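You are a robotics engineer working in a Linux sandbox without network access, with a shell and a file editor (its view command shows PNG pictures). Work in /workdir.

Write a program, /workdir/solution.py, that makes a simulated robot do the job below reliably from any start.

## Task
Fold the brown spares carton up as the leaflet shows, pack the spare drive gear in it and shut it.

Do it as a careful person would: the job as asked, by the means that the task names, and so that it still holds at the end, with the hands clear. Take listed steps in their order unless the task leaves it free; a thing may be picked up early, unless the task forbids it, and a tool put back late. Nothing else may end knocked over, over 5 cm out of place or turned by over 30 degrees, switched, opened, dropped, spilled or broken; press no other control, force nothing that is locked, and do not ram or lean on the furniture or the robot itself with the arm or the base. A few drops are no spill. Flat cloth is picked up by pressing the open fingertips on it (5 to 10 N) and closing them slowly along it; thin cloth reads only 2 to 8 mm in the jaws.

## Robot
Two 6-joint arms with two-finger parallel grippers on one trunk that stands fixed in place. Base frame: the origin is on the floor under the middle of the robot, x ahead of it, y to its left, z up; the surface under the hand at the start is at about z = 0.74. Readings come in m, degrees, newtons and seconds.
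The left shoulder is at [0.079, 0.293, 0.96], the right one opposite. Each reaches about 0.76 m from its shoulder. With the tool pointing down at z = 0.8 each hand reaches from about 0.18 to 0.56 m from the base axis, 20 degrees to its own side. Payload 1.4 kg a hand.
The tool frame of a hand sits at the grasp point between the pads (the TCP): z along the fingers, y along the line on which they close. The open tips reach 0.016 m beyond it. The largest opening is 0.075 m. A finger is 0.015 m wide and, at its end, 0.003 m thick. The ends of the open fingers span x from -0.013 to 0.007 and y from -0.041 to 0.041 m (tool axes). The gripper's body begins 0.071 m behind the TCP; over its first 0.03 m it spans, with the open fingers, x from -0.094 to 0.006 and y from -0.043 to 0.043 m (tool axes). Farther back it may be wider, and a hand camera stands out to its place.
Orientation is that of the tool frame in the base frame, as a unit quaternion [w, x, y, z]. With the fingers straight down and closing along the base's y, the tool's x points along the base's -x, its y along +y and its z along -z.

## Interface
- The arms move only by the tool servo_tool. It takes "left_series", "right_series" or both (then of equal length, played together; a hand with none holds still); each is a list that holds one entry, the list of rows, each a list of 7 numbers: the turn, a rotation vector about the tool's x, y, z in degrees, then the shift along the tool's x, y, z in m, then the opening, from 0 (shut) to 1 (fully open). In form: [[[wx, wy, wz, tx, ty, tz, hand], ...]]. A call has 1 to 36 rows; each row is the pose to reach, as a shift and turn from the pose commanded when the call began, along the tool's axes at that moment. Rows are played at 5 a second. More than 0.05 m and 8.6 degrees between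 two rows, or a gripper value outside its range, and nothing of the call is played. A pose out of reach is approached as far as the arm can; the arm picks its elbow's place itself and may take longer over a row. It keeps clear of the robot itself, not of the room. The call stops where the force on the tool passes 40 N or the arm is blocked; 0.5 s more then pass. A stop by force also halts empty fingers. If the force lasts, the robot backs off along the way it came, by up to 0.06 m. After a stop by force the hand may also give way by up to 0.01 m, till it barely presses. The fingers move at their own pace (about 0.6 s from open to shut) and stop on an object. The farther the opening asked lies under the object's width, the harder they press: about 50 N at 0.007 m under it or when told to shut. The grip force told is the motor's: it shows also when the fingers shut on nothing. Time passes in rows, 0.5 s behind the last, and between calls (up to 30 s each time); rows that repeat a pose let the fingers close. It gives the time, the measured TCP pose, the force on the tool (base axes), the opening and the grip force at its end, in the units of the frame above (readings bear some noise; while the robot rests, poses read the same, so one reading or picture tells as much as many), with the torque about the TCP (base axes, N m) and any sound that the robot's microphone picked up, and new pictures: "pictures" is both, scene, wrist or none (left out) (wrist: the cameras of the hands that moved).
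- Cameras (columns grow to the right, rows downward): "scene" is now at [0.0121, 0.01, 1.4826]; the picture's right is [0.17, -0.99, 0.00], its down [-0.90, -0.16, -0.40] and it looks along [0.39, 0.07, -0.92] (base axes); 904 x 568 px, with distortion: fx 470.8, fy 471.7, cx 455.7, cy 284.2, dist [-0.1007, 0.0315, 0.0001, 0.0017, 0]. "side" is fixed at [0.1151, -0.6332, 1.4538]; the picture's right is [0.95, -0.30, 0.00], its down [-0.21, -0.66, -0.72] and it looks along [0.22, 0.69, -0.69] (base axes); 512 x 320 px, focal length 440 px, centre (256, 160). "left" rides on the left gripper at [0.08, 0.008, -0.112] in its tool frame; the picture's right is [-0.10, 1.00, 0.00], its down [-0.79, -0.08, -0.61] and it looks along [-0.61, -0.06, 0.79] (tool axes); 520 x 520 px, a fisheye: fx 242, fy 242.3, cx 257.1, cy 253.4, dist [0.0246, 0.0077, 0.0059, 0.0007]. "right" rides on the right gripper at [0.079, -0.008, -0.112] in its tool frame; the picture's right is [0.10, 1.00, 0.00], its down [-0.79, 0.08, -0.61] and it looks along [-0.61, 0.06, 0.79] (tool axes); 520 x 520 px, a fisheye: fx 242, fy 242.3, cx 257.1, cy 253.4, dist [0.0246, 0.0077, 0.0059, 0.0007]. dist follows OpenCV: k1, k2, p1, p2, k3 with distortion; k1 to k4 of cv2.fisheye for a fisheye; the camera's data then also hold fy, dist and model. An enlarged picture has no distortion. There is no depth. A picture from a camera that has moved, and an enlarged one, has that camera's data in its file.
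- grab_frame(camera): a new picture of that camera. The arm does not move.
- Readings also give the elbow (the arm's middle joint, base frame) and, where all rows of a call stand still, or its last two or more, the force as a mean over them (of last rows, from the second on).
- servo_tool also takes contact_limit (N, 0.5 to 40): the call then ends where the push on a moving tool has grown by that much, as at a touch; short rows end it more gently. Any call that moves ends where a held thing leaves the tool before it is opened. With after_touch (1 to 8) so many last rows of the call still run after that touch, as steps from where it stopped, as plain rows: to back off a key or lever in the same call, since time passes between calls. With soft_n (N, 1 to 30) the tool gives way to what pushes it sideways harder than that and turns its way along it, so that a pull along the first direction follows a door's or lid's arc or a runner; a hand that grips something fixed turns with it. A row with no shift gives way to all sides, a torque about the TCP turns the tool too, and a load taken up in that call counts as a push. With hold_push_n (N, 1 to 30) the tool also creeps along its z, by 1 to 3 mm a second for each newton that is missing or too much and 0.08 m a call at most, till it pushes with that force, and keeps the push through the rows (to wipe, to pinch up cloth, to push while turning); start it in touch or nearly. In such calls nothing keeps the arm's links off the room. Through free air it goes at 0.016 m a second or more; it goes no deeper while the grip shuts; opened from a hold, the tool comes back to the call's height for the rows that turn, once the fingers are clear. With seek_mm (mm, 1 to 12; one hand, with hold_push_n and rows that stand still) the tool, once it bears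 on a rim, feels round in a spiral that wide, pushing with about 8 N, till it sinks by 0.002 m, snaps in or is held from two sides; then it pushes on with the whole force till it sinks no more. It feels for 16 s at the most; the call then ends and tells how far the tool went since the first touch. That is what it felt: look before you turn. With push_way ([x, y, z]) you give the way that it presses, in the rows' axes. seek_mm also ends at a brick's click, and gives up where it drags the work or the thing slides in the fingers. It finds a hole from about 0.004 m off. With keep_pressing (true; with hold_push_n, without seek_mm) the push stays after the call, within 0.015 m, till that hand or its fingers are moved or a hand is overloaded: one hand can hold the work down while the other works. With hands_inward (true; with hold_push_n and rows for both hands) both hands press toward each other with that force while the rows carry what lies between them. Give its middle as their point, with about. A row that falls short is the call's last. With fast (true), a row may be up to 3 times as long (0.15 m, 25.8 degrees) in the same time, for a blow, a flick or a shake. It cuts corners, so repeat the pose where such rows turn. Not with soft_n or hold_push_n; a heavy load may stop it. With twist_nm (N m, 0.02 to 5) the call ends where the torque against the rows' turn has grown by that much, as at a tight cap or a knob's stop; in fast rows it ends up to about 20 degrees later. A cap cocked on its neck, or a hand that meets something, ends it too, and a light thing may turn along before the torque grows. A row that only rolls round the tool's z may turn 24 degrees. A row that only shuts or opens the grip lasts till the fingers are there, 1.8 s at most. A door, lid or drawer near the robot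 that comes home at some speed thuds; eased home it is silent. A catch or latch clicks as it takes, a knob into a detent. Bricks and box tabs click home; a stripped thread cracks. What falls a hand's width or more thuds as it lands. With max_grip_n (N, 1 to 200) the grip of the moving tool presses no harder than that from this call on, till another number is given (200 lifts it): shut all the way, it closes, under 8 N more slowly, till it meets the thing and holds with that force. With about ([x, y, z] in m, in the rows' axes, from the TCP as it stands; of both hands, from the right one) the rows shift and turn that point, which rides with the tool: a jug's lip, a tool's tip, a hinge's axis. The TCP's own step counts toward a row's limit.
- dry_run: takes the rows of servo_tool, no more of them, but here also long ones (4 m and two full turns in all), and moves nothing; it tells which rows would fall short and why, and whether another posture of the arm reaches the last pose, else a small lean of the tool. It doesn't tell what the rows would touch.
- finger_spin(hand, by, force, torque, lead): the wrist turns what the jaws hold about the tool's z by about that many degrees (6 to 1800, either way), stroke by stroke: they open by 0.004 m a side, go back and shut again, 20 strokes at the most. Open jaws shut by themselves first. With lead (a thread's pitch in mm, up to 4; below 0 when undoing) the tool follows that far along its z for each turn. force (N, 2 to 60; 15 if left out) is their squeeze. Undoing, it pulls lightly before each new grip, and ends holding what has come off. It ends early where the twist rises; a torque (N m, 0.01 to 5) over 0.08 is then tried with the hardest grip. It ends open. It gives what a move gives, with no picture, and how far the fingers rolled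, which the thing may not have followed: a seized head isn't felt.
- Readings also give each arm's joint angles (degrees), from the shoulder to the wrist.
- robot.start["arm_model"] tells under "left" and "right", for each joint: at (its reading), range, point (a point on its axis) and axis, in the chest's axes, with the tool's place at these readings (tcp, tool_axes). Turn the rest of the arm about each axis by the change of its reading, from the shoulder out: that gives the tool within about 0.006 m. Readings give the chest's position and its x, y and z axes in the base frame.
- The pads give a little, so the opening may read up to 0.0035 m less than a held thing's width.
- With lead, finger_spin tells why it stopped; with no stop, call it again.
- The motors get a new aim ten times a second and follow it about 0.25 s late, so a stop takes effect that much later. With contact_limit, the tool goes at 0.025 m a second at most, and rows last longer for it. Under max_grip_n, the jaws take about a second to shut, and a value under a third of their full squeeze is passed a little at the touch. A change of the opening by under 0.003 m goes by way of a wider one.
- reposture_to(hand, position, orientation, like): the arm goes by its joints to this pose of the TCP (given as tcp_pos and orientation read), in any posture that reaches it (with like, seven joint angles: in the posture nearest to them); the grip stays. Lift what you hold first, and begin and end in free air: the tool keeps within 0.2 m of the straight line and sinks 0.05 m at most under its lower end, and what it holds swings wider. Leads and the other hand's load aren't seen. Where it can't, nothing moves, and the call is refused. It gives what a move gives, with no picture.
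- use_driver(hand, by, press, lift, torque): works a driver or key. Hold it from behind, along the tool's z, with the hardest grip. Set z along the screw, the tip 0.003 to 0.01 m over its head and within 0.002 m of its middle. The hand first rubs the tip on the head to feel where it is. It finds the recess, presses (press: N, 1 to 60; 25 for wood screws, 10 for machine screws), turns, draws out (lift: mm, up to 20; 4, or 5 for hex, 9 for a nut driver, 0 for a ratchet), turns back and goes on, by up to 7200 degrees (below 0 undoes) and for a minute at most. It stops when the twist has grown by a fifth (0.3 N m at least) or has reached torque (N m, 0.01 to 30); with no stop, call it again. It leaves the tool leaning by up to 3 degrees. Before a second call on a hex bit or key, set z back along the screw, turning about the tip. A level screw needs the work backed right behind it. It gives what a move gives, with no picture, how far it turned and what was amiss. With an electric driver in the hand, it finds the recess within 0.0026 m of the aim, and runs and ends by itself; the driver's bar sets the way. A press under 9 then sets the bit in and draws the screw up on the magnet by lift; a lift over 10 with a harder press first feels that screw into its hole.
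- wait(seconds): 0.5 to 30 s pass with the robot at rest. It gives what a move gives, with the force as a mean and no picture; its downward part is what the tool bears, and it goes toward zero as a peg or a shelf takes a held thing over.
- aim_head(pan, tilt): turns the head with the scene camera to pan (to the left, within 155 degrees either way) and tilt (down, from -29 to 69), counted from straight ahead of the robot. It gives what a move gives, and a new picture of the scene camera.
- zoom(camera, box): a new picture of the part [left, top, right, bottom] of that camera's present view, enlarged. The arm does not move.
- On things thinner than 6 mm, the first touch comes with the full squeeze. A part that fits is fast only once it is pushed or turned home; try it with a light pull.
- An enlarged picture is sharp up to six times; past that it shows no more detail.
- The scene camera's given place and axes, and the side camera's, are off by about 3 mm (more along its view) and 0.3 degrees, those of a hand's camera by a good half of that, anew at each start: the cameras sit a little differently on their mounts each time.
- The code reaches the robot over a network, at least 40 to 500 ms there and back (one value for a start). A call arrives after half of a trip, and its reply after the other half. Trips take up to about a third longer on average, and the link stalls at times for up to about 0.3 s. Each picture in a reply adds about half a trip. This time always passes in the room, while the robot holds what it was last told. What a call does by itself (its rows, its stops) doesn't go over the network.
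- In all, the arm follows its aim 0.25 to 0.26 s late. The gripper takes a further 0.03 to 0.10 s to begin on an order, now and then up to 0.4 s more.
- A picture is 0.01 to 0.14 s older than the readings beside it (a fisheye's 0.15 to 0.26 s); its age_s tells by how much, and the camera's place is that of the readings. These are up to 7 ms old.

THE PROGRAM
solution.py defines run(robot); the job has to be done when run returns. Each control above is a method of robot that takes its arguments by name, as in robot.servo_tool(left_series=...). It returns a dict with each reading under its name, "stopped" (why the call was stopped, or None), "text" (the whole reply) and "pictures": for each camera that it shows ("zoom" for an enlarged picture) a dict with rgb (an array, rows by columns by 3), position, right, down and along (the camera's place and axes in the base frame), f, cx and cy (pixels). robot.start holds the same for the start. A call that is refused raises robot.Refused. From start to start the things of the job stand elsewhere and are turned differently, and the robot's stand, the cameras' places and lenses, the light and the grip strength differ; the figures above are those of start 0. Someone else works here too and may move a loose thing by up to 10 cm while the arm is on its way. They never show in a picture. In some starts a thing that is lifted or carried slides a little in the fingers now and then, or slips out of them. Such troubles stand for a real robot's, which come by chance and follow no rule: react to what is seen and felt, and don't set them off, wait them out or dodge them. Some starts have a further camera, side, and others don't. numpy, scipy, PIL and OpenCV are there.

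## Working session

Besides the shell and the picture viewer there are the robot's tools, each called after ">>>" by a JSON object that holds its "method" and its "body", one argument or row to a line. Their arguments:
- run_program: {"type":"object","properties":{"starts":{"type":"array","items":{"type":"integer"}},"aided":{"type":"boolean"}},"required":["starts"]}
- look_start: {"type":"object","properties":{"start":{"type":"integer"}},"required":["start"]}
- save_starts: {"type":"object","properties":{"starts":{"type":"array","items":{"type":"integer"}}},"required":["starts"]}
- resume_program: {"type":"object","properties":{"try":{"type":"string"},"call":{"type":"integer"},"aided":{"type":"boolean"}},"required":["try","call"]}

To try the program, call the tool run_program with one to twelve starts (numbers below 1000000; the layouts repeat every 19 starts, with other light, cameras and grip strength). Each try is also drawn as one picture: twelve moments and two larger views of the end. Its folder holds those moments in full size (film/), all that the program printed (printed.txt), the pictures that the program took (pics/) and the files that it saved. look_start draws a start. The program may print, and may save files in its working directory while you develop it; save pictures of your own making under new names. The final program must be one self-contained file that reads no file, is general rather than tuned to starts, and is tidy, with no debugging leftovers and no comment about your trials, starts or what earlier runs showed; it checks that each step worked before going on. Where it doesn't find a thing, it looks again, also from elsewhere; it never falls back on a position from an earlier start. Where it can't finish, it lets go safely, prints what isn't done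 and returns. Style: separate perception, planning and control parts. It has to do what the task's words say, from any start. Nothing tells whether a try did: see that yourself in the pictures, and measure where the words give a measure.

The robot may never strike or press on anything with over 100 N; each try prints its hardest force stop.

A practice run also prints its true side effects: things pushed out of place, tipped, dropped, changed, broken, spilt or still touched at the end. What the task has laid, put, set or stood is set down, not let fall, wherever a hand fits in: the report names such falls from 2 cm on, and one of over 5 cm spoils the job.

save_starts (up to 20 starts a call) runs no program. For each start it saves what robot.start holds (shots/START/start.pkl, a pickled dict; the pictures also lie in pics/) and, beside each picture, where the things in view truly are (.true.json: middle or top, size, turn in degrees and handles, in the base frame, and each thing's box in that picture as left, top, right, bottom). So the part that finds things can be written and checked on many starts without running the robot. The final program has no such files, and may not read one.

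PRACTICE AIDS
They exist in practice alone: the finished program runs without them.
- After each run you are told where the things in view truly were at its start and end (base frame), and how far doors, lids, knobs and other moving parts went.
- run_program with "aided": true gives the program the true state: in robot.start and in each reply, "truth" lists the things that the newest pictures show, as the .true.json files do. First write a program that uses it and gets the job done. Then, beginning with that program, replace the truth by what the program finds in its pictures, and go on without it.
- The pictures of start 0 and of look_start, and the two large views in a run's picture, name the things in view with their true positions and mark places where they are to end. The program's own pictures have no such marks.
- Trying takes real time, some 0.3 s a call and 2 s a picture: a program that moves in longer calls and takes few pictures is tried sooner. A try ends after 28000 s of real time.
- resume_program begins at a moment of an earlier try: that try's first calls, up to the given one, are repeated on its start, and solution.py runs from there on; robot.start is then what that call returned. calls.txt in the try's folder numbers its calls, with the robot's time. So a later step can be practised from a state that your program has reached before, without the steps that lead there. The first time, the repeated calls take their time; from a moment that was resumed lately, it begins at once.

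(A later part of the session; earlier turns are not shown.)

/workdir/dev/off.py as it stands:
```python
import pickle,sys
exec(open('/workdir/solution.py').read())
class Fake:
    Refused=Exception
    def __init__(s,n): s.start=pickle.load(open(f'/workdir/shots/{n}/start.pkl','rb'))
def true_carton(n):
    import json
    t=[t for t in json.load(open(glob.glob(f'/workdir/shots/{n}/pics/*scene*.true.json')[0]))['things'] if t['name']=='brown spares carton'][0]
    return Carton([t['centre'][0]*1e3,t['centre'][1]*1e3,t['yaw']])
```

```bash
cd /workdir && cat src/d_planning.py
```

```text
# ================================================================== planning

TIP = 15.5


def attitude(camera, lean=(0, 0)):
    """A hand's axes: its camera towards this bearing, its wrist leaning so far to x and y."""
    up = unit(np.r_[np.tan(np.radians(lean)), 1])
    axis = np.cross(Z, up)
    tilt = np.degrees(np.arccos(up[2])) / max(np.linalg.norm(axis), 1e-9)
    return rotation(axis * tilt) @ rotation(Z * camera) @ np.diag([1.0, -1, -1])


def looking(eye, target, bearing):
    """The pose of a camera at eye that looks at target, the picture's top towards bearing."""
    along = unit(target - eye)
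    right = unit(np.cross(along, np.r_[cos_sin(bearing), 0]))
    return pose_of(np.c_[right, np.cross(along, right), along], eye)


class Site:
    """The carton's axes as the plans use them: x always towards the robot.

    With the lid on the robot's left these are mirrored, and the arms swap parts.
    """

    def __init__(self, carton):
        self.near = 1 if cos_sin(carton.place[2])[0] < 0 else -1
        self.pose = carton.pose @ np.diag([self.near, 1, 1, 1])

    def named(self, name):
        """The carton's name for a panel that is named by its side in the site."""
        return name if isinstance(name, str) else (name[0], name[1] * self.near)

    def hand(self, pose):
        return self.pose @ pose @ np.diag([1, self.near, 1, 1])

    def aim(self, tip, axes, width, finger=None, force=(0, 0, 0), rows=1):
        """The aim that has a fingertip's lowest pad corner at tip.

        finger says to which side that finger lies; without it tip is between the two.
        """
        side = 0 if finger is None else np.sign(axes[:, 1] @ finger)
        corner = .5 - 5 * np.clip(axes[2, 0] / .1, -1, 1)
        pose = self.hand(pose_of(axes, tip - axes @ (corner, side * width / 2, TIP)))
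        force = self.pose[:3, :3] @ force
        return Aim(pose, width, np.r_[force, np.cross(carried(self.pose, tip) - pose[:3, 3], force)], rows)

    def local(self, point):
        return carried(np.linalg.inv(self.pose), point)


def panel_pose(name, folds):
    """Where a panel is in the site's axes with these creases folded."""
    return Carton((0, 0, 0), {**dict.fromkeys(PANELS, 0), **folds}).panel_poses(np.eye(4))[name]


def raised(aim, height, width=None):
    return Aim(nudged(aim.pose, np.r_[Z * height, 0, 0, 0]), aim.width if width is None else width)


def lowest_tip(pose, width):
    corners = [(x, y * (width / 2 + thick), TIP) for x in (-4.5, 5.5) for y in (1, -1) for thick in (0, 2)]
    corners = carried(pose, corners)
    return corners[corners[:, 2].argmin()]


def parking(arm):
    axes = attitude(180 + 45 * arm.side, (0, 0))
    return Aim(pose_of(axes, (270, 430 * arm.side, TABLE + 170)), OPEN)


def towards_base(arm, point):
    way = arm.points[0] - point
    return np.degrees(np.arctan2(way[1], way[0]))


def hovering_aim(arm, place, turn, least_lean):
    """The most upright open hand at this place, leaning towards its base as far as needed."""
    bearing = towards_base(arm, place)
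    for lean in np.arange(least_lean, 46, 5):
        aim = Aim(pose_of(attitude(bearing + turn, lean * np.array(cos_sin(bearing))), place), OPEN)
        if is_possible(arm, aim):
            return aim
    return None


def is_possible(arm, aim):
    """Whether the arm reaches the aim at ease and clear of the robot's body."""
    joints = arm.joints_for(aim)
    return arm.margin(joints) > 5 and joints[2] > 30 and arm.nearest(joints, aim.width) > BODY


# Places on the blank's front and back edges that two hands can take it between.
GRIP_EDGES = [((0, -175.5), (0, 275.3))] + [
    pair for s in (1, -1) for pair in (((s * 103, -117.3), (s * 103, 117.3)),
                                       ((s * 50, -178.3), (s * -45, 275.3)))]


def edge_grip(place, edges, end, stance, gap=0.0, force=(0, 0, 0)):
    """The aim that has a pad at the blank's front (end -1) or back (end 1) edge."""
    x, y = edges[end > 0]
    camera, lean_x, lean_y = stance
    return Site(Carton(place)).aim((x, y + end * gap, 0), attitude(camera, (lean_x, end * lean_y)),
                                   45, end * Y, force)


def slide_plan(place, goal, arms, choices):
    """How to slide the blank to the goal, or as far as can be: its places, the edges, the stances."""
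    step = np.r_[goal[:2] - place[:2], wrapped(goal[2] - place[2])]
    leans = ((0, 10), (-12, 10), (-22, 10), (10, 15), (20, 20), (32, 25))

    def stances(places, edges, end):
        for camera in (0, 180):
            ends = [next(((camera, *lean) for lean in leans
                          if is_possible(arms[end], edge_grip(at, edges, end, (camera, *lean)))), None)
                    for at in (places[0], places[-1])]
            if all(ends):
                return np.linspace(*ends, len(places))
        return None

    for share in (1, .6, .3):
        count = 2 + int(share * (np.linalg.norm(step[:2]) + 4 * abs(step[2])) / 45)
        places = np.linspace(place, place + step * share, count)
        for edges in choices:
            chosen = {end: stances(places, edges, end) for end in arms}
            if all(stance is not None for stance in chosen.values()):
                return places, edges, chosen
    raise Trouble('the blank lies where the hands cannot take it')


class Hinge:
    """A place along a crease, in the site's axes, for fingers that fold its panel."""

    def __init__(self, point, way, up=Z):
        self.point, self.way, self.up = np.array(point, float), way, up

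    def axes(self, angle):
        """The way along the panel and the way that it is folded on, at this angle."""
        cos, sin = cos_sin(angle)
        return cos * self.way + sin * self.up, cos * self.up - sin * self.way

    def outside(self, angle, radius, clear=0.0):
        along, onward = self.axes(angle)
        return self.point + along * radius - onward * (CARD / 2 + clear)


class Pinch:
    """One hand starts a fold on the table.

    One fingertip presses the card down behind the crease, the other pad takes the
    panel by its edge, and the hand tilts about the first.
    """

    CLEAR = 9
    LEVEL = -3.8
    PRESS = 23

    def __init__(self, site, hinge, span, behind, camera):
        self.site, self.hinge, self.span, self.behind, self.camera = site, hinge, span + behind, behind, camera

    def at(self, tilt, gap, press=0.0, rows=1):
        way = self.hinge.way
        axes = rotation(np.cross(way, Z) * tilt) @ attitude(self.camera)
        heel = self.hinge.point - way * (self.behind + 3) + Z * (CARD / 2 - SINK * press)
        return self.site.aim(heel, axes, gap + 6, -way, -Z * press, rows)._replace(width=gap)

    def touching(self):
        return self.at(-2.4, self.span + self.CLEAR)

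    def pressing(self):
        return self.at(self.LEVEL, self.span + self.CLEAR, self.PRESS, 3)

    def shut(self, gap, tilts):
        return [self.at(tilt, gap, self.PRESS)._replace(width=gap - 9) for tilt in tilts]

    def release(self, tilt, gap):
        return [self.at(tilt, gap + 3, 6, 2), raised(self.at(tilt, gap + self.CLEAR), 3),
                raised(self.at(tilt / 2, OPEN), 14), raised(self.touching(), 85, OPEN)]


class Scoop:
    """The stroke with which one pad takes a half-raised panel by its edge and bends it over."""

    def __init__(self, site, hinge, length, moment, axes, width=40):
        self.site, self.hinge, self.length, self.moment = site, hinge, length, moment
        self.axes, self.width = axes, width

    def at(self, angle, overlap, share=1.0, clear=0.0):
        """The pad reaches so far past the panel's edge; once the panel is upright, its tip bears on it."""
        along, onward = self.hinge.axes(angle)
        if angle < 90:
            tip = self.hinge.outside(angle, self.length) - Z * overlap + self.hinge.way * (clear - overlap / 20)
            force = self.moment / self.length * onward - np.interp(angle, (30, 70), (4, 0)) * along
        else:
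            tip = self.hinge.outside(angle, self.length - overlap, clear)
            force = self.moment / (self.length - overlap) * onward
        return self.site.aim(tip, self.axes, self.width, self.hinge.way, share * force)

    def overlap(self, rest):
        return min(18, self.length * cos_sin(rest)[1] - 3)

    def ready(self, rest):
        return self.at(rest, self.overlap(rest), 0, 10)

    def bend(self, rest, top):
        first = self.overlap(rest)
        angles = np.linspace(rest, top, round((top - rest) / 11))
        return ([self.at(rest, first, .3), self.at(rest, first)]
                + [self.at(angle, np.interp(angle, (55, 85), (first, 18))) for angle in angles])

    def release(self, top):
        path = [self.at(angle, 18, 0) for angle in np.linspace(top - 10, 55, 6)]
        return path + [raised(path[-1], 70)]


class Clamp:
    """A panel's edge between the pads; the hand turns with it and steadies the panel that it hangs on.

    On the flat blank the fingertips are at tip, the wrist lies towards back and the camera towards camera.
    """

    def __init__(self, site, name, folds, tip, back, camera):
        self.site, self.name, self.folds = site, name, folds
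        self.back = np.r_[back, 0]
        across = np.cross(Z, self.back)
        across *= np.sign(across[:2] @ camera)
        self.pose = pose_of(np.c_[across, np.cross(across, self.back), -self.back],
                            np.r_[tip, CARD / 2] + self.back * TIP)

    def at(self, angle, width, out=0.0):
        local = nudged(self.pose, np.r_[self.back * out, 0, 0, 0])
        return Aim(self.site.hand(panel_pose(self.name, {**self.folds, self.name: angle}) @ local), width)

    def turn(self, start, stop):
        return [self.at(angle, 0) for angle in np.linspace(start, stop, 2 + int(abs(stop - start) / 7.4))[1:]]


def ear_clamp(site, s, end, outward):
    """The grip on an ear's top edge, the hand's camera looking out along the ear or back along it."""
    cos, sin = cos_sin(15 if outward else 0)
    return Clamp(site, ('front ear' if end < 0 else 'back ear', s), {('side', s): 88},
                 (s * 109, end * (106 if outward else 101)), (s * cos, end * sin), (0, end if outward else -end))


def wing_clamp(site, s, folds, outward):
    """The grip on a wing's upper edge, the hand's camera looking out along the wing or back along it."""
    cos, sin = cos_sin(15 if outward else 10)
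    return Clamp(site, ('wing', s), folds, (s * 107, 192), (s * sin, cos), (s if outward else -s, 0))


def flap_clamp(site, folds):
    cos, sin = cos_sin(12)
    return Clamp(site, 'flap', folds, (10, 253), (sin, cos), (1, 0))


def wall_grip(site, width, height=30.0):
    """The grip on the finished front wall, by which the tray is held and moved."""
    return site.aim((10, -58.1, height), attitude(0), width)


def hinge_of(name, folds):
    panel = PANELS[name]
    pose = panel_pose(panel.parent, folds)
    return Hinge(carried(pose, Carton.crease(name)[0] + X * 10), pose[:3, :3] @ panel.way, pose[:3, 2])


class Push:
    """Shut fingers push on the outside of the panels at the front (end -1) or at the back (end 1).

    The hand leans outward, so that the back of its upper finger is a ramp for a panel's edge.
    """

    TAPER = 10.5

    def __init__(self, site, end):
        self.site, self.end = site, end

    def at(self, corner, lean, force=(0, 0), width=0, rows=2):
        """The aim that has the outer corner of the upper fingertip there."""
        cos, sin = cos_sin(lean)
        return self.site.aim(corner - 3 * np.array([0, -self.end * cos, sin]), attitude(0, (0, self.end * lean)),
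                             width, -self.end * Y, (0, -self.end * force[0], force[1]), rows)

    def under(self, name, folds, length, overlap, lean, push, clear=0.0):
        """The fingers reach so far past the free edge of a panel."""
        hinge, angle = hinge_of(name, folds), folds[name]
        along, onward = hinge.axes(angle)
        ramp = np.array([0, self.end * cos_sin(lean - self.TAPER)[1], cos_sin(lean - self.TAPER)[0]])
        if ramp @ onward > 0:
            corner = hinge.outside(angle, length) - overlap * ramp
            onward = unit(np.array([0, -self.end * ramp[2], abs(ramp[1])]) + onward / 2)
        else:
            corner = hinge.outside(angle, length - overlap)
        return self.at(corner + self.end * Y * clear, lean, (-self.end * push * onward[1], push * onward[2]))

    def lift(self, wall, name, length, rest, push, flex):
        """Get under the raised last panel and carry it up until the wall stands."""
        first = np.clip((length * cos_sin(rest)[1] - 7.5) / cos_sin(50 - self.TAPER)[0], 5, 14)
        flat = {name: rest}
        path = [self.under(name, flat, length, first, 50, 0, 16), self.under(name, flat, length, first, 50, push)]
        for angle in np.linspace(8, 90, 11):
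            folds = {other: flat.get(other, 0) + turn * min(1, angle / 16) for other, turn in flex.items()}
            path.append(self.under(name, {**folds, wall: angle}, length, np.interp(angle, (8, 40), (first, 14)),
                                   np.interp(angle, (45, 90), (50, 38)), push))
        return path

    def tip_over(self):
        """With the front wall standing, turn the inner wall in and reach one finger back over the wall."""
        path = [self.under('inner wall', {'front wall': 90, 'inner wall': angle}, 52, 14, lean, 4)
                for angle, lean in ((45, 30), (58, 20), (70, 10), (82, 0))]
        return path + [self.at(np.array([10, -21, 70]), 0, (1.5, -4), width) for width in (12, 24, 36, 48, 60, 64)]

    def roll_down(self):
        """The inner finger takes the inner wall down while the outer one keeps the front wall upright."""
        return [self.at(np.array([10, y + 3, z]), 0, force, width) for y, z, width, force in (
            (-23, 58, 60, (1.5, -4)), (-25, 46, 48, (0, -4)), (-30, 36, 36, (0, -4)), (-36, 28, 28, (0, -6)),
            (-43, 22, 20, (0, -4)), (-49, 19, 13, (0, 0)), (-53.2, 18, 8, (0, 0)))]
```

```bash
cd /workdir && cat src/e_job.py src/z_harness.py src/zz_exp.py
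```

```text
# =================================================================== the job

class Job:
    def __init__(self, robot):
        self.rig = Rig(robot)
        self.carton = None
        self.sightings, self.places = [], []

    @property
    def site(self):
        return Site(self.carton)

    @property
    def front(self):
        """The arm at the front wall's end of the carton."""
        return self.rig.left if self.site.near > 0 else self.rig.right

    @property
    def back(self):
        """The arm at the lid's end of the carton."""
        return self.rig.right if self.site.near > 0 else self.rig.left

    def park(self, arms=None):
        self.rig.swing({arm: parking(arm) for arm in arms or self.rig.arms}, settle=1)

    def find_blank(self):
        view = self.rig.look()
        place, covered = search_blank(view)
        if covered < .5:
            raise Trouble('the flat carton is not to be seen')
        self.carton = Carton(place)
        fit_carton(self.carton, [view], (20, 20, 5), reach=8)

    def sight(self, observer, view, reading, reach):
        """Keep for the calibration where this picture shows its camera to be."""
        fit = fit_carton(self.carton.copy(), [view], (0, 0, 0), reach=reach)
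        if sum(fit.found.values()) < 60:
            return
        spread = np.linalg.inv(fit.information[3:, 3:] + np.diag(view.doubt ** -2)) + np.diag(observer.SCATTER ** 2)
        camera = np.linalg.inv(self.carton.pose) @ view.pose
        weight = np.linalg.cholesky(np.linalg.inv(spread)).T
        self.sightings.append(Sighting(observer, reading, camera, weight, len(self.places) - 1))

    def calibrate(self, postures):
        """Look at the flat blank from these postures and learn the arms' errors from it."""
        rig = self.rig
        known = bool(self.sightings)
        self.places.append(self.carton.place.copy())
        view = rig.scene_view(rig.scene, (6, .6))
        self.sight(rig.head, view, camera_pose(rig.scene), 5)
        for aims in postures:
            rig.swing(aims, settle=1, pictures='wrist')
            for arm in aims:
                rig.check_mount(arm)
                self.sight(arm, rig.hand_view(arm, (12, 5)), arm.joints, 12 if known else 30)
        self.places, misses = calibrate([*rig.arms, rig.head], self.sightings, self.places)
        self.carton.place = self.places[-1].copy()
        for arm in rig.arms:
            arm.aim = Aim(arm.true_pose(arm.commanded), arm.aim.width)
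        print('calibration', np.abs(misses).max(1), [(a.errors[:6], a.errors[12:], a.mount[:3, 3]) for a in rig.arms], rig.head.errors, self.carton.place)

    def survey(self):
        self.park()
        self.rig.robot.aim_head(pan=0, tilt=66)
        self.find_blank()
        middle = carried(self.carton.pose, Y * 50)
        postures = []
        for turn, lean in ((70, 0), (-70, 15)):
            aims = {}
            for arm in self.rig.arms:
                for away in range(140, 400, 40):
                    tip = np.array([np.clip(middle[0], 300, 350), middle[1] + arm.side * away, TABLE + 120])
                    aims[arm] = hovering_aim(arm, tip, turn * arm.side, lean)
                    if aims[arm]:
                        break
            postures.append({arm: aim for arm, aim in aims.items() if aim})
        self.calibrate(postures)

    def slide(self, goal, choices):
        """Take the blank between the two hands' pads and, with the tips just off the table, move it."""
        rig, arms = self.rig, {-1: self.front, 1: self.back}
        places, edges, stances = slide_plan(self.carton.place, goal, arms, choices)

        def grips(i, gap=0.0, squeeze=0.0, height=0.0):
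            aims = {arm: edge_grip(places[i], edges, end, stances[end][i], gap, -end * squeeze * Y)
                    for end, arm in arms.items()}
            return {arm: raised(aim, height)._replace(load=aim.load, rows=2) for arm, aim in aims.items()}

        def follow(*steps):
            rig.move({arm: [aims[arm] for aims in steps] for arm in arms.values()}, stride=15)

        rig.swing(grips(0, 7, 0, 70))
        rig.feel_for(grips(0, 7))
        follow(grips(0, 7), grips(0, 0, 2), grips(0, 0, 6))
        say('squeezed', *[tipinfo(self.site, arm) for arm in arms.values()])
        follow(*[grips(i, 0, 6, 7) for i in range(len(places))])
        say('moved', *[tipinfo(Site(Carton(places[-1])), arm) for arm in arms.values()])
        follow(grips(-1, 0, 4, 4), grips(-1, 2, 0, 4), grips(-1, 12, 0, 6), grips(-1, 12, 0, 70))
        self.carton.place = places[-1]

    def bring_to(self, ahead, choices, find):
        """Slide the carton until it lies squarely in front of the robot, so far ahead."""
        goal = np.array([ahead, 0, 90 + 90 * self.site.near])
        for _ in range(6):
            miss = self.carton.place - goal
            if abs(miss[0]) < 7 and abs(miss[1]) < 20 and abs(wrapped(miss[2])) < 4:
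                return
            self.slide(goal, choices)
            self.park()
            find()
            say('slid', self.carton.place)
        raise Trouble('the carton does not slide to where it can be folded')

    def arrange(self):
        self.bring_to(300, GRIP_EDGES, self.find_blank)
        site = self.site
        postures = []
        for x, y, camera, lean in ((-30, 120, 145, (-10, 10)), (0, 130, 90, (0, 0)), (30, 110, 0, (5, 20)), (-60, 100, 90, (-12, 25)), (20, 120, -40, (-15, 15))):
            postures.append({self.back: site.aim((x, y + 30, 90), attitude(camera - 15, lean), OPEN),
                             self.front: site.aim((x, -y, 90), attitude(15 - camera, np.multiply(lean, (1, -1))), OPEN)})
        self.calibrate(postures)
        self.observe()

    def observe(self, loose=(), arms=None):
        """Look at the carton with the hands out of the way; the loose creases may have turned."""
        self.park(arms)
        view = self.rig.look_closely(carried(self.carton.pose, Y * 40), 560)
        dump(self, view, loose)
        fit = fit_carton(self.carton, [view], (8, 8, 3), dict.fromkeys(loose, 10), reach=20)
        say('seen', self.carton.place, {k: round(self.carton.folds[k]) for k in loose})

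    def hold(self, arm, spot, axes, force, width=0):
        """Pin the carton to the table with the fingertips."""
        def pressing(share):
            return self.site.aim((*spot, CARD + SINK * share * force[2]), axes, width, None,
                                 np.multiply(force, (share > .9, share > .9, share)), 2 if share else 1)

        self.rig.swing({arm: raised(pressing(0), 85)})
        self.rig.move({arm: [raised(pressing(0), 6), pressing(0), pressing(.6), pressing(1)]}, settle=1)

    def withdraw(self, arm, height=85):
        rest = raised(arm.aim, 2)._replace(rows=2)
        self.rig.move({arm: [rest, raised(rest, height)]})

    def let_set(self, name, angle):
        """Keep a crease bent while the card sets, and note how far it will spring back."""
        self.rig.robot.wait(seconds=7)
        self.carton.folds[self.site.named(name)] = rest = .63 * angle - 5
        return rest

    def break_crease(self, name, arm, hinge, length, camera, behind=5):
        """Pinch a panel up from the table until it stays raised enough to get a finger under it."""
        rig = self.rig
        for _ in range(6):
            rest = self.carton.folds[name]
            if rest > 16.5:
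                return rest
            pinch = Pinch(self.site, hinge, length * cos_sin(rest)[0], behind, camera)
            rig.swing({arm: raised(pinch.touching(), 85)})
            rig.feel_for({arm: pinch.touching()})
            rig.move({arm: [pinch.pressing()]})
            rig.move({arm: pinch.shut(pinch.span, [pinch.LEVEL])}, max_grip_n=13 if rest < 5 else 10, settle=4)
            rig.move({arm: pinch.shut(arm.width, np.linspace(3, 31, 5))}, settle=20)
            say('tilted', arm.width)
            rig.move({arm: pinch.release(31, arm.width)})
            self.carton.folds[name] = rest / 2 + 14
            self.observe([name])
        raise Trouble('a panel does not come up from the table')

    def raise_side(self, s):
        rig, worker, holder = self.rig, self.front, self.back
        side = self.site.named(('side', s))
        rest = self.break_crease(side, worker, Hinge((s * 76.5, 10, CARD / 2), s * X), 55, -90)
        scoop = Scoop(self.site, Hinge((s * 76.5, -33, CARD / 2), s * X), 55, 175, attitude(-90, (3 * s, -12)))
        rig.swing({worker: raised(scoop.ready(rest), 85)})
        if s < 0:
            self.hold(holder, (30, 48), attitude(-60, (5, 25)), (-4, 0, -25))
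        else:
            self.hold(holder, (-10, 48), attitude(0, (10, 28)), (4, 0, -25))
        rig.move({worker: [scoop.ready(rest)]})
        rig.move({worker: scoop.bend(rest, 155)})
        say('bent', tipinfo(self.site, worker))
        self.let_set(('side', s), 142)
        rig.move({worker: scoop.release(155)})
        self.withdraw(holder)
        self.observe([side])

    def far_side(self):
        self.raise_side(-1)

    def near_side(self):
        self.bring_to(348, GRIP_EDGES[:1], self.observe)
        self.raise_side(1)

    def turn_panel(self, arm, clamp, top, away=60, **changed):
        """Take a panel by its edge, bend it to top, let it set and bring it back to where it rests."""
        rig, start = self.rig, self.carton.folds[self.site.named(clamp.name)]
        rig.swing({arm: clamp.at(start, 50, away)})
        rig.move({arm: [clamp.at(start, 50), clamp.at(start, 0)]}, settle=4, max_grip_n=18)
        say('clamped', tipinfo(self.site, arm))
        if not 1 < arm.width < 5:
            raise Trouble('a panel is not where the fingers shut')
        rig.move({arm: clamp.turn(start, top)})
        say('turned', tipinfo(self.site, arm))
        rest = self.let_set(clamp.name, top)
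        rig.move({arm: clamp.turn(top, rest) + [clamp.at(rest, 30)._replace(rows=3), clamp.at(rest, 30, away)]})
        say('let go')

    def fold_ears(self, end):
        worker, holder = (self.front, self.back) if end < 0 else (self.back, self.front)
        ears = [self.site.named(('front ear' if end < 0 else 'back ear', s)) for s in (-1, 1)]
        self.carton.folds.update(dict.fromkeys(ears, -8))
        self.hold(holder, (0, 185 if end < 0 else -152), attitude(end * 60, (-14.3, -end * 23.8)), (0, 0, -22), 60)
        self.turn_panel(worker, ear_clamp(self.site, -1, end, True), 146)
        self.turn_panel(worker, ear_clamp(self.site, 1, end, True), 55)
        self.turn_panel(worker, ear_clamp(self.site, 1, end, False), 146)
        self.withdraw(holder)
        self.observe(ears)

    def front_ears(self):
        self.fold_ears(-1)

    def back_ears(self):
        self.fold_ears(1)

    def crease_front(self):
        self.break_crease('inner wall', self.front, Hinge((10, -123.4, CARD / 2), -Y), 52, 0, 1)

    def front_wall(self):
        rig, worker, holder = self.rig, self.front, self.back
        push = Push(self.site, -1)
        SITE[0] = self.site
        path = push.lift('front wall', 'inner wall', 52, self.carton.folds['inner wall'], 3.5, {'inner wall': 12})
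        rig.swing({worker: raised(path[0], 80)})
        self.hold(holder, (0, 25), attitude(-60, (0, 35)), (0, -3, -25))
        rig.move({worker: path[:1]})
        for part in (path[1:4], path[4:7], path[7:10], path[10:], push.tip_over()[:4], push.tip_over()[4:]):
            rig.move({worker: part}, max_grip_n=45)
            say('lift', tipinfo(self.site, worker))
        rig.work(worker, push.roll_down())
        self.withdraw(holder)
        rig.move({worker: [wall_grip(self.site, 0, 18)]}, settle=4)
        say('pinched', tipinfo(self.site, worker))
        rig.robot.wait(seconds=7)
        rig.move({worker: [wall_grip(self.site, 20, 18)._replace(rows=3)]})
        say('opened')
        rig.move({worker: [wall_grip(self.site, 20, 90)]})
        self.carton.folds.update(dict.fromkeys(['front wall', 'wall top', 'inner wall'], 90))
        self.carton.folds.update({(kind, s): 90 for kind in ('side', 'front ear') for s in (1, -1)})
        self.observe()

    def crease_flap(self):
        self.break_crease('flap', self.back, Hinge((10, 229.6, CARD / 2), Y), 45.7, 0)

    def take_tray(self):
        self.rig.swing({self.front: wall_grip(self.site, 45, 90)})
        self.rig.move({self.front: [wall_grip(self.site, 45), wall_grip(self.site, 0)]}, settle=4, max_grip_n=35)
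        self.rig.move({self.front: [wall_grip(self.site, 0, 28)]})
        say('tray', tipinfo(self.site, self.front))

    def shift_tray(self, ahead, aside, turn, loose):
        """Carry the held tray to a place, aside towards the front hand and turned as seen in the site."""
        near, before = self.site.near, self.site
        self.park([self.back])
        self.carton.place = np.array([ahead, aside * near, 90 + (90 + turn) * near], float)
        self.rig.move({self.front: [wall_grip(before, 0, 31.5), wall_grip(self.site, 0, 31.5),
                                    wall_grip(self.site, 0, 28)]}, stride=12, twist=4)
        self.observe(loose, [self.back])

    def back_wall(self):
        rig, worker = self.rig, self.back
        push = Push(self.site, 1)
        path = push.lift('back wall', 'flap', 45.7, self.carton.folds['flap'], 1.8, {'flap': 5, 'lid': 9})
        path.append(push.under('flap', {'back wall': 90, 'lid': 17, 'flap': self.carton.folds['flap'] + 7}, 45.7, 14, 35, 2))
        rig.swing({worker: raised(path[0], 80)})
        self.take_tray()
        rig.move({worker: path[:1]})
        for part in (path[1:4], path[4:7], path[7:10], path[10:]):
            rig.move({worker: part})
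            say('lift', tipinfo(self.site, worker))
        self.let_set('back wall', 91)
        folds = {'lid': 3, 'flap': self.carton.folds['flap']}
        rig.move({worker: [push.under('flap', {**folds, 'back wall': angle}, 45.7, 14, 45, 0, clear)
                           for angle, clear in ((80, 0), (65, 0), (50, 0), (48, 50))]})
        say('let go')
        self.carton.folds['lid'] = 3

    def wings(self):
        def slope():
            return {name: self.carton.folds[name] for name in ('back wall', 'lid')}

        self.shift_tray(345, 40, -18, ['back wall', 'lid'])
        self.turn_panel(self.back, wing_clamp(self.site, -1, slope(), False), 152, 100)
        self.shift_tray(365, 40, 12, ['back wall', 'lid', self.site.named(('wing', -1))])
        self.turn_panel(self.back, wing_clamp(self.site, 1, slope(), True), 90, 100)
        self.turn_panel(self.back, wing_clamp(self.site, 1, slope(), False), 152, 100)
        self.observe(['back wall', 'lid', ('wing', 1), ('wing', -1)], [self.back])

    def flap(self):
        rig, arm, folds = self.rig, self.back, self.carton.folds
        start, low = folds['flap'], 30 - folds['lid']

        def at(wall, angle, width, out=0):
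            return flap_clamp(self.site, {'back wall': wall, 'lid': folds['lid']}).at(angle, width, out)

        rig.swing({arm: at(folds['back wall'], start, 50, 60)})
        rig.move({arm: [at(folds['back wall'], start, width) for width in (50, 0)]}, settle=4, max_grip_n=25)
        say('clamped', tipinfo(self.site, arm))
        rig.move({arm: [at(*angles, 0) for angles in np.linspace((folds['back wall'], start), (low, 90), 10)]})
        say('turned', tipinfo(self.site, arm))
        rest = self.let_set('flap', 90)
        rig.move({arm: [at(*angles, 0) for angles in np.linspace((low, 90), (folds['back wall'], rest), 6)]
                  + [at(folds['back wall'], rest, 30)._replace(rows=3), at(folds['back wall'], rest, 30, 50)]})
        self.shift_tray(348, 20, 0, ['back wall', 'lid', 'flap'])
        rig.move({self.front: [wall_grip(self.site, 30)._replace(rows=3), wall_grip(self.site, 30, 90)]})
        self.observe(['back wall', 'lid', 'flap', ('wing', 1), ('wing', -1)])

SITE = [None]
# ---- development harness (not part of the final program)
import pickle, glob, os, time, traceback
np.set_printoptions(precision=1, suppress=True, linewidth=200)
SHORT={'left front ear':'LFE','right front ear':'RFE','left back ear':'LBE','right back ear':'RBE','left side':'LS','right side':'RS','front wall':'FW','wall top':'WT','inner wall':'IW','back wall':'BW','lid':'LID','lid flap':'FL','left lid wing':'LW','right lid wing':'RW'}
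KEY={'LFE':('front ear',-1),'RFE':('front ear',1),'LBE':('back ear',-1),'RBE':('back ear',1),'LS':('side',-1),'RS':('side',1),'FW':'front wall','WT':'wall top','IW':'inner wall','BW':'back wall','LID':'lid','FL':'flap','LW':('wing',-1),'RW':('wing',1)}
class Spy:
    def __init__(s,robot,calls=0): s.r=robot; s.calls=calls; s.start=robot.start; s.Refused=robot.Refused; s.T={}; s.take(robot.start); s.record=[]
    def take(s,r):
        if 'clock' in r: s.last=r
        for t in r.get('truth',[]) or []: s.T[t['name']]=t
    def __getattr__(s,k):
        def call(**kw):
            r=getattr(s.r,k)(**kw); s.calls+=1
            if k!='dry_run':
                s.take(r)
                extra=[l for l in r['text'].split('\n') if not l.startswith(('stops so','left_','right_','clock','chest','head pan','truth')) and 'joints allow' not in l and l.strip() and 'picture' not in l]
                if extra and k=='servo_tool' or r.get('stopped'): print('  NOTE',s.calls,r.get('stopped'),[e[:160] for e in extra])
            return r
        return call
    def folds(s): return {v:s.T['brown spares carton '+k]['now'] for k,v in SHORT.items() if 'brown spares carton '+k in s.T}
    def truth(s):
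        c=s.T.get('brown spares carton')
        return (f"{np.array(c['centre'])*1e3} {c['yaw']} t{c['tilt']} " if c else '')+' '.join(f'{k}={v:.0f}' for k,v in s.folds().items() if abs(v)>.5)
SPY=None
SAID={}
def say(*a):
    c=SPY.T.get('brown spares carton'); now={k:round(v) for k,v in SPY.folds().items()}
    if c: now['@']=tuple(int(round(v*1e3)) for v in c['centre'])+(round(c['yaw'])%360,c['tilt'])
    full=a[0].startswith(('CHECK','FAIL'))
    print(f"[{SPY.calls}]",*a,'|',*[f'{k}={v}' for k,v in now.items() if (v if full else SAID.get(k,0)!=v)],flush=True); SAID.update(now)
def tipinfo(site,arm): return f"tip {site.local(lowest_tip(arm.pose,arm.width))} off {site.pose[:3,:3].T@(arm.pose[:3,3]-arm.aim.pose[:3,3])} F {site.pose[:3,:3].T@arm.felt} w {arm.width:.1f}"
def dump(job,view,loose=()):
    with open(f'view{SPY.calls:03d}.pkl','wb') as f: pickle.dump((view.picture,view.pose,view.pivot,job.carton.place,job.carton.folds,SPY.folds(),SPY.T,list(loose)),f)
_vinit=View.__init__
def vinit(s,picture,*a,**k): _vinit(s,picture,*a,**k); s.picture=picture
View.__init__=vinit
class Pk(pickle.Pickler):
    def persistent_id(s,o): return 'robot' if isinstance(o,Spy) else None
    def reducer_override(s,o):
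        if isinstance(o,type) and globals().get(o.__name__) is o and o.__module__==Arm.__module__: return eval,(f'__import__("builtins").DEVG["{o.__name__}"]',)
        return NotImplemented
class Up(pickle.Unpickler):
    def persistent_load(s,k): return SPY
import builtins; builtins.DEVG=globals()
def mark(r): return f"{r['clock']:.1f}_{r['left_tcp_pos'][0]:.3f}_{r['right_tcp_pos'][1]:.3f}"
def checkpoint(job,index,name):
    SPY.wait(seconds=.5); r=SPY.last
    with open(f'/workdir/state/{mark(r)}.pkl','wb') as f: Pk(f).dump((job,index,SPY.calls,SPY.T,np.r_[r['clock'],r['left_tcp_pos'],r['right_tcp_pos']]))
    say('CHECKPOINT after',name,'call',SPY.calls)
LOG=[]
_play=Rig.play
def play(self,rows,aims,**kw):
    try: _play(self,rows,aims,**kw)
    finally:
        for a in self.arms: LOG.append((a.name,a in rows,a.commanded,a.joints,np.degrees(0)+a.chain(a.joints)[1],a.felt,np.array(self.reading[a.name+'_ft_torque'])))
Rig.play=play
def run(robot):
    global SPY
    SPY=Spy(robot); first=0
    if robot.start['clock']>1:
        r=robot.start; key=np.r_[r['clock'],r['left_tcp_pos'],r['right_tcp_pos']]
        fs=sorted(glob.glob('/workdir/state/*.pkl'),key=lambda f:(round(np.abs((np.array(os.path.basename(f)[:-4].split('_'),float)-key[[0,1,5]])*[.002,1,1]).sum(),4),-os.path.getmtime(f)))
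        job,first,SPY.calls,T,k=Up(open(fs[0],'rb')).load(); SPY.T={**T,**SPY.T}; print('resumed',fs[0],(k-key)*1e3)
    else: job=Job(SPY)
    try:
        for i,name in list(enumerate(STAGES))[first:]:
            t=time.process_time(); (getattr(job,name)() if hasattr(job,name) else globals()[name](job)); print(f'  cpu {time.process_time()-t:.1f}'); checkpoint(job,i+1,name)
    except Exception as e: say('FAILED',repr(e),[f'{f.name}:{f.lineno}' for f in traceback.extract_tb(e.__traceback__)])
    pickle.dump(LOG,open('log.pkl','wb'))
def probe(job):
    rig=job.rig; arm=rig.right; back=np.linalg.inv(arm.chain(arm.commanded)[0])
    if abs(job.carton.place[0]-319)>15: return
    for z in (0,40,80,120,160):
        rows=[]
        for x in range(330,170,-10):
            st=difference(back@pose_of(attitude(180),(x,-60,TABLE+20+z)),np.eye(4)); rows.append([*st[3:],*st[:3]/1e3,0])
        t=rig.robot.dry_run(right_series=[np.array(rows).tolist()])['text']; print('camera z',TABLE+20+z+112,t[:150].replace('\n',' '))
STAGES=['survey','probe','arrange','far_side','near_side','front_ears','back_ears','crease_front','front_wall','crease_flap','back_wall','wings','flap']
```

```bash
cd /workdir && cat src/b_perception.py; cat build.sh; cat dev/t9.py; cat dev/sim.py
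```

```text
# ================================================================ perception

def sampled(image, pixels):
    pixels = np.asarray(pixels, 'f')
    return cv2.remap(image, pixels[..., 0], pixels[..., 1], cv2.INTER_LINEAR)


def camera_pose(picture):
    axes = np.array([picture['right'], picture['down'], picture['along']]).T
    return pose_of(Rotation.from_matrix(axes).as_matrix(), np.multiply(picture['position'], 1e3))


class View:
    """A picture with its lens, the camera's pose and the point that pose is corrected about."""

    def __init__(self, picture, pose, pivot, doubt):
        self.pose, self.pivot, self.doubt = pose, pivot, np.repeat(doubt, 3).astype(float)
        self.focal = np.array([picture['f'], picture.get('fy', picture['f'])])
        self.middle = np.array([picture['cx'], picture['cy']]) - .5
        self.lens = picture.get('dist')
        rgb = picture['rgb'].astype('f') + 4
        self.red = np.ascontiguousarray(rgb[..., 0])
        soft = cv2.GaussianBlur(rgb, (0, 0), .6)
        self.light = np.ascontiguousarray(soft[..., 0])
        self.warmth = np.log(soft[..., 0] / soft[..., 2])
        warm = (self.warmth > .25) & (self.light > 70)
        card_warmth = np.median(self.warmth[warm]) if warm.sum() > 500 else .45
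        self.card_light = np.median(self.light[warm]) if warm.sum() > 500 else 170.0
        self.warmth += .45 - card_warmth
        self.card = ((self.warmth > .2) & (self.light > .25 * self.card_light)).astype('f')
        self.table = ((self.warmth < -.04) & (self.light > .32 * self.card_light)).astype('f')

    def project(self, points):
        local = (points - self.pose[:3, 3]) @ self.pose[:3, :3]
        across, ahead, k = local[..., :2], local[..., 2:], self.lens
        if k is not None and len(k) == 4:
            radius = np.linalg.norm(across, axis=-1, keepdims=True) + 1e-9
            angle = np.arctan2(radius, ahead)
            flat = across / radius * angle * np.polyval([*k[::-1], 1], angle ** 2)
        else:
            flat = across / np.maximum(ahead, 1)
            if k is not None:
                square = np.minimum((flat ** 2).sum(-1, keepdims=True), 3)
                skew = np.array([k[3], k[2]])
                flat = flat * (np.polyval([k[4], k[1], k[0], 1], square)
                               + 2 * (flat @ skew)[..., None]) + square * skew
        return flat * self.focal + self.middle

    def correct(self, step):
        self.pose = turn_about(self.pivot, step[3:], step[:3]) @ self.pose
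        self.pivot = self.pivot + step[:3]


def first_hits(poses, eye, targets, skip):
    """How far along the way from the eye to each target (1 is there) card is first met."""
    nearest = np.full(len(targets), np.inf)
    for name, pose in poses.items():
        back = np.linalg.inv(pose)
        start, end = carried(back, eye), carried(back, targets)
        for face in (0, CARD):
            share = (face - start[2]) / (end[:, 2] - start[2] + 1e-9)
            hit = within(PANELS[name].outline, start + (end - start) * share[:, None])
            nearest = np.where(hit & (share > 0) & ~skip[name], np.minimum(nearest, share), nearest)
    return nearest


Edges = namedtuple('Edges', 'owner points pixels normals slope band on_card')


def visible_edges(carton, view, names=tuple(PANELS)):
    """The carton's cut edges that this view should show, and how each appears in it."""
    poses, eye = carton.panel_poses(), view.pose[:3, 3]
    owner, points, outward, depth = [], [], [], []
    for name in names:
        pose, (edge, normals) = poses[name], CUT_EDGES[name]
        facing = unit(eye - carried(pose, edge)) @ pose[:3, 2]
        front = facing[:, None] > 0
        keep = np.abs(facing) > .12
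        owner += [list(PANELS).index(name)] * keep.sum()
        points.append(carried(pose, edge + front * Z * CARD)[keep])
        outward.append(normals[keep] @ pose[:3, :3].T)
        depth.append((np.where(front, -CARD, CARD) * pose[:3, 2])[keep])
    owner = np.array(owner, int)
    points, outward, depth = (np.concatenate(part) for part in (points, outward, depth))
    pixels = view.project(points)
    along = view.project(points + np.cross(outward, depth) / CARD) - pixels
    normals = unit(along[:, ::-1] * (1, -1) + 1e-9)
    slope = np.stack([((view.project(points + axis) - pixels) * normals).sum(1)
                      for axis in (X, Y, Z)], 1)
    sign = np.sign((slope * outward).sum(1))[:, None]
    normals, slope = normals * sign, slope * sign
    band = np.maximum((slope * depth).sum(1), 0)
    own = {name: owner == i for i, name in enumerate(PANELS)}
    beside = points + depth * (band[:, None] > 0) + 4 * slope / (slope ** 2).sum(1)[:, None]
    distance = np.linalg.norm(points - eye, axis=1)
    behind = (first_hits(poses, eye, beside, own) - 1) * distance
    keep = (first_hits(poses, eye, points - outward, own) > 1 - 1 / distance) & (behind > 8)
    keep &= np.isinf(behind) | (band > 1)
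    keep &= ((pixels > 8) & (pixels < np.array(view.red.shape[::-1]) - 8)).all(1)
    return Edges(*(part[keep] for part in
                   (owner, points, pixels, normals, slope, band, np.isfinite(behind))))


def edge_strength(view, edges, offsets):
    """How much each edge, moved outward by these pixels, looks like card ending there."""
    def at(image, extra):
        moved = (offsets + np.reshape(extra, (-1, 1)))[..., None]
        return sampled(image, edges.pixels[:, None] + edges.normals[:, None] * moved)

    inside = (at(view.card, -1.5) + at(view.card, -3)) / 2
    beyond = np.where(edges.on_card[:, None], at(view.card, edges.band + 3),
                      (at(view.table, edges.band + 2.5) + at(view.table, edges.band + 4)) / 2)
    drop = (at(view.red, -1) - at(view.red, 1)) / (at(view.light, -2.5) + 20)
    return np.where(np.minimum(inside, beyond) > .7, drop, 0)


def edge_offsets(view, edges, reach):
    """How many pixels outward each edge truly lies, and whether it was found."""
    offsets = np.arange(-reach, reach + .1, .5)
    strength = edge_strength(view, edges, offsets)
    best = (strength * np.exp(-.35 * (offsets / reach) ** 2)).argmax(1)
    row, inner = np.arange(len(best)), np.clip(best, 1, len(offsets) - 2)
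    before, peak, after = (strength[row, inner + i] for i in (-1, 0, 1))
    fine = np.clip((before - after) / np.minimum(before - 2 * peak + after, -1e-6), -1, 1) / 4
    return offsets[inner] + fine * (before * after > 0), (peak > .08) & (best == inner)


def search_fold(carton, view, name, angles):
    """Set a crease to that of the angles at which the panels on it show best."""
    names = [other for other in PANELS if name in lineage(other)]
    scores = []
    for angle in angles:
        carton.folds[name] = angle
        edges = visible_edges(carton, view, names)
        strength = edge_strength(view, edges, np.arange(-5, 5.1, 1)) if len(edges.owner) else np.zeros((1, 1))
        scores.append(np.minimum(strength.max(1), .2).sum())
    carton.folds[name] = angles[np.argmax(np.convolve(scores, (.3, 1, .3), 'same'))]


Fit = namedtuple('Fit', 'found expected information')


def fit_carton(carton, views, place_doubt, fold_doubts=None, reach=12):
    """Move the carton, the named creases and the cameras, within their doubts, onto the edges seen."""
    fold_doubts = fold_doubts or {}
    first_view = 3 + len(fold_doubts)
    doubt = np.r_[place_doubt, list(fold_doubts.values()), np.ravel([v.doubt for v in views])] + 1e-4
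    moved = np.zeros(len(doubt))
    moves_with = {name: np.array([name in lineage(other) for other in PANELS]) for name in fold_doubts}
    for reach in [reach] + [r for r in (30, 20, 12, 8, 5) if r <= reach] + [3, 3]:
        poses, rows, errors, seen = carton.panel_poses(), [], [], []
        for i, view in enumerate(views):
            edges = visible_edges(carton, view)
            if len(edges.owner) == 0:
                continue
            offsets, found = edge_offsets(view, edges, reach)

            def by_turn(point):
                return np.radians(np.cross(edges.points - point, edges.slope))

            block = np.zeros((len(offsets), len(doubt)))
            block[:, :2], block[:, 2] = edges.slope[:, :2], by_turn(carton.pose[:3, 3])[:, 2]
            for j, name in enumerate(fold_doubts):
                point, axis = carton.crease(name)
                block[:, 3 + j] = (by_turn(carried(poses[name], point)) @ (poses[name][:3, :3] @ axis)
                                   * moves_with[name][edges.owner])
            block[:, first_view + 6 * i:][:, :6] = -np.c_[edges.slope, by_turn(view.pivot)]
            rows.append(block[found])
            errors.append(offsets[found])
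            seen.append(np.c_[edges.owner, found])
        if not rows:
            return Fit(dict.fromkeys(PANELS, 0), dict.fromkeys(PANELS, 0), np.diag(0 * doubt))
        rows, errors, seen = np.concatenate(rows), np.concatenate(errors), np.concatenate(seen)
        step = np.zeros(len(doubt))
        for scale in [reach] + [reach / 4] * 5:
            weight = 1 / (1 + ((errors - rows @ step) / scale) ** 2) / max(1, reach / 5) ** 2
            information = (rows.T * weight) @ rows
            step = np.linalg.solve(information + np.diag(doubt ** -2),
                                   (rows.T * weight) @ errors - moved / doubt ** 2)
        moved += step
        carton.place += step[:3]
        for j, name in enumerate(fold_doubts):
            carton.folds[name] += step[3 + j]
        for i, view in enumerate(views):
            view.correct(step[first_view + 6 * i:][:6])
    matched = seen[seen[:, 1] > 0, 0][np.abs(errors - rows @ step) < 1.5]
    return Fit({name: int((matched == i).sum()) for i, name in enumerate(PANELS)},
               {name: int((seen[:, 0] == i).sum()) for i, name in enumerate(PANELS)}, information)


def table_grid(step, height=0.0, x=(100, 760), y=(-660, 560)):
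    xs, ys = np.meshgrid(np.arange(*x, step), np.arange(*y, step))
    return np.stack([xs, ys, 0 * xs + TABLE + height], -1)


def search_blank(view, step=4.0):
    """The place at which the flat blank best covers the card seen, and the share it covers."""
    grid = table_grid(step, CARD)
    pixels = view.project(grid)
    half = int(310 / step)
    card, table = (np.pad(sampled(mask, pixels), half) for mask in (view.card, view.table))
    best = (-np.inf, None, 0)
    for yaw in range(0, 360, 3):
        shape = np.zeros((2 * half + 1,) * 2, 'f')
        for panel in PANELS.values():
            corners = panel.outline @ rotation(Z * yaw)[:2, :2].T / step + half
            cv2.fillConvexPoly(shape, np.round(corners).astype(int), 1)
        rim = cv2.dilate(shape, np.ones((9, 9))) - shape
        score = cv2.matchTemplate(card - table, shape - rim, cv2.TM_CCORR)
        row, column = np.unravel_index(score.argmax(), score.shape)
        if score[row, column] > best[0]:
            covered = (card[row:, column:][:len(shape), :len(shape)] * shape).sum() / shape.sum()
            best = (score[row, column], (*grid[row, column, :2], yaw), covered)
    return best[1:]


FINGERTIPS = np.array([(5.4, -39.2, 15.5), (5.4, 39.2, 15.5)])


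def camera_shift(view, green):
    """How far a hand's camera sits from its drawn place, by where it sees the open fingertips.

    The view has the camera's drawn pose in the tool's axes; green is the brightest
    that each pixel has been, so that only the fingers are dark in it.
    """
    fine = np.arange(-10, 10, .25)
    pixels = view.project(FINGERTIPS)
    for pixel in pixels:
        patch = sampled(green, pixel + np.stack(np.meshgrid(fine, fine), -1))
        finger, ground = np.percentile(patch[-8:], 15), np.median(patch[:16])
        dark = patch < (finger + ground) / 2
        top = np.argmax(dark.sum(1) >= 6)
        if ground < 1.3 * finger or not 8 < top < 68:
            return np.zeros(3)
        pixel += fine[np.nonzero(dark[top:top + 8])[1]].mean(), fine[top]
    return least_squares(lambda shift: (view.project(FINGERTIPS - shift) - pixels).ravel(), np.zeros(3)).x


#!/bin/sh
cd /workdir; cat src/a_geometry.py src/b_perception.py src/c_control.py src/d_planning.py src/e_job.py src/z_harness.py src/zz_exp.py > solution.py; python -c "exec(open('solution.py').read())"
exec(open('/workdir/dev/sim.py').read())
def tipinfo(*a): pass
VERB=False
for yaw in (178,2):
  print('yaw',yaw); job=fake_job([300,0,yaw]); job.bring_to=lambda a,*r:job.carton.place.__setitem__(0,a)
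  for n in (sys.argv[1:] or STAGES[STAGES.index("far_side"):]): print(n); (getattr(job,n)() if hasattr(job,n) else globals()[n](job))
exec(open('/workdir/dev/off.py').read()); exec(open('/workdir/dev/guard.py').read())
EXTRA=np.array([-1.2,-2.7,-3.,2.5,9.4,23.5,-17.5,0.,8.])
def fplay(self,rows,aims,**kw):
    tr={a:a.playable(t) for a,t in rows.items()}; n=max(map(len,tr.values())); worst=(999,); body=999; far=0; mg=(99,)
    for i in range(n):
        J={a:(tr[a][min(i,len(tr[a])-1)][0],tr[a][min(i,len(tr[a])-1)][2]) if a in tr else (a.commanded,a.aim.width) for a in self.arms}
        worst=min(worst,gap(self.left,*J[self.left],self.right,*J[self.right],EXTRA,True))
        for a in tr:
            S=spheres(a,*J[a]); S=S[S[:,4]<5]; body=min(body,(S[:,0]-S[:,3]).min()); far=max(far,(S[:,0]+S[:,3]-np.maximum(S[:,2]-TABLE,0)*.25).max())
            m=np.minimum(J[a][0]-a.limits[:,0],a.limits[:,1]-J[a][0]); m[2]=min(m[2],J[a][0][2]-25); mg=min(mg,(m.min(),a.name[0]+str(m.argmin()+1)))
    for a in tr: a.commanded=a.joints=tr[a][-1][0]; a.width=max(2.5,tr[a][-1][2])
    for a,aim in aims.items(): a.aim=aim
    fr=[f for f in traceback.extract_stack() if f.name not in('fplay','move','swing','<module>')][-1]
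    flag='!!' if worst[0]<20 or body<165 or mg[0]<8 else '  '
    if flag=='!!' or VERB: print(f'{flag} {fr.name}:{fr.lineno} rows {n} gap {worst[0]:.0f}{worst[1:]} body {body:.0f} far {far:.0f} margin {mg[0]:.0f} {mg[1]}')
VERB=True
Rig.play=fplay
Rig.feel_for=lambda self,aims:self.move({a:[m] for a,m in aims.items()})
def say(*a): pass
class Rob(Fake):
    def __getattr__(s,k): return lambda **kw:None
def fake_job(place,n=13):
    job=Job(Rob(n)); job.carton=Carton(place)
    for a in job.rig.arms: a.aim=parking(a); a.commanded=a.joints=a.joints_for(a.aim)
    return job
def hand_points(width,skip=0,fingers=(1,-1)):
    P=[]
    for h in np.arange(skip,87,3.):
        x0=-5.5-.93*min(h,80); th=np.interp(h,(0,27,73,87),(3,8,26,26))
        xs=np.linspace(x0,6.5,int((6.5-x0)/4)+2); ts=np.linspace(0,th,int(th/4)+2)
        for s in fingers:
            P+=[(x,s*(width/2+t),TIP-h) for x in xs for t in (0,th)]+[(x,s*(width/2+t),TIP-h) for x in (x0,6.5) for t in ts]
    P+=[(x,y,z) for x in np.arange(-94,7,5) for y in np.arange(-43,44,4.3) for z in (-71,)]+[(x,y,z) for x in (-94,6) for y in np.arange(-43,44,4.3) for z in (-80,-90,-101)]
    P+=[(x,y,z) for x in np.arange(-94,7,5) for y in (-43,43) for z in (-80,-90,-101)]+[(x,y,z) for x in (20,35,50,65,80,95) for y in (-20,0,20) for z in (-98,-130) if x>60 or y==0]
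    return np.array(P)
def card_gap(carton,aim,skip=10,names=None,fingers=(1,-1)):
    P=carried(aim.pose,hand_points(aim.width,skip,fingers)); out={}
    for name,pose in carton.panel_poses().items():
        if names and name not in names: continue
        q=carried(np.linalg.inv(pose),P); st,_,_,n=sides_of(PANELS[name].outline)
        a=(q[:,:2]@n.T-(st*n).sum(1)).max(1); b=np.abs(q[:,2]-1.5)-1.5
        out[name]=np.where((a>0)&(b>0),np.hypot(a,b),np.maximum(a,b)).min()
    return out
def worst(d): k=min(d,key=d.get); return round(d[k],1),k
def folded(place,**k):
    c=Carton(place)
    for n,v in k.items(): c.folds[KEY[n]]=v
    return c
def arms_gap(job,wa,W,ha,Hd):
    jw,jh=W.joints_for(wa),Hd.joints_for(ha)
    if W.margin(jw)<0 or Hd.margin(jh)<0: return -99
    return gap(W,jw,wa.width,Hd,jh,ha.width,EXTRA)
Job.observe=lambda self,loose=(),arms=None:self.park(arms)
def _ff(self,aims): self.move({a:[m] for a,m in aims.items()}); return {a:a.felt[2]-4 for a in aims}
Rig.feel_for=_ff
```

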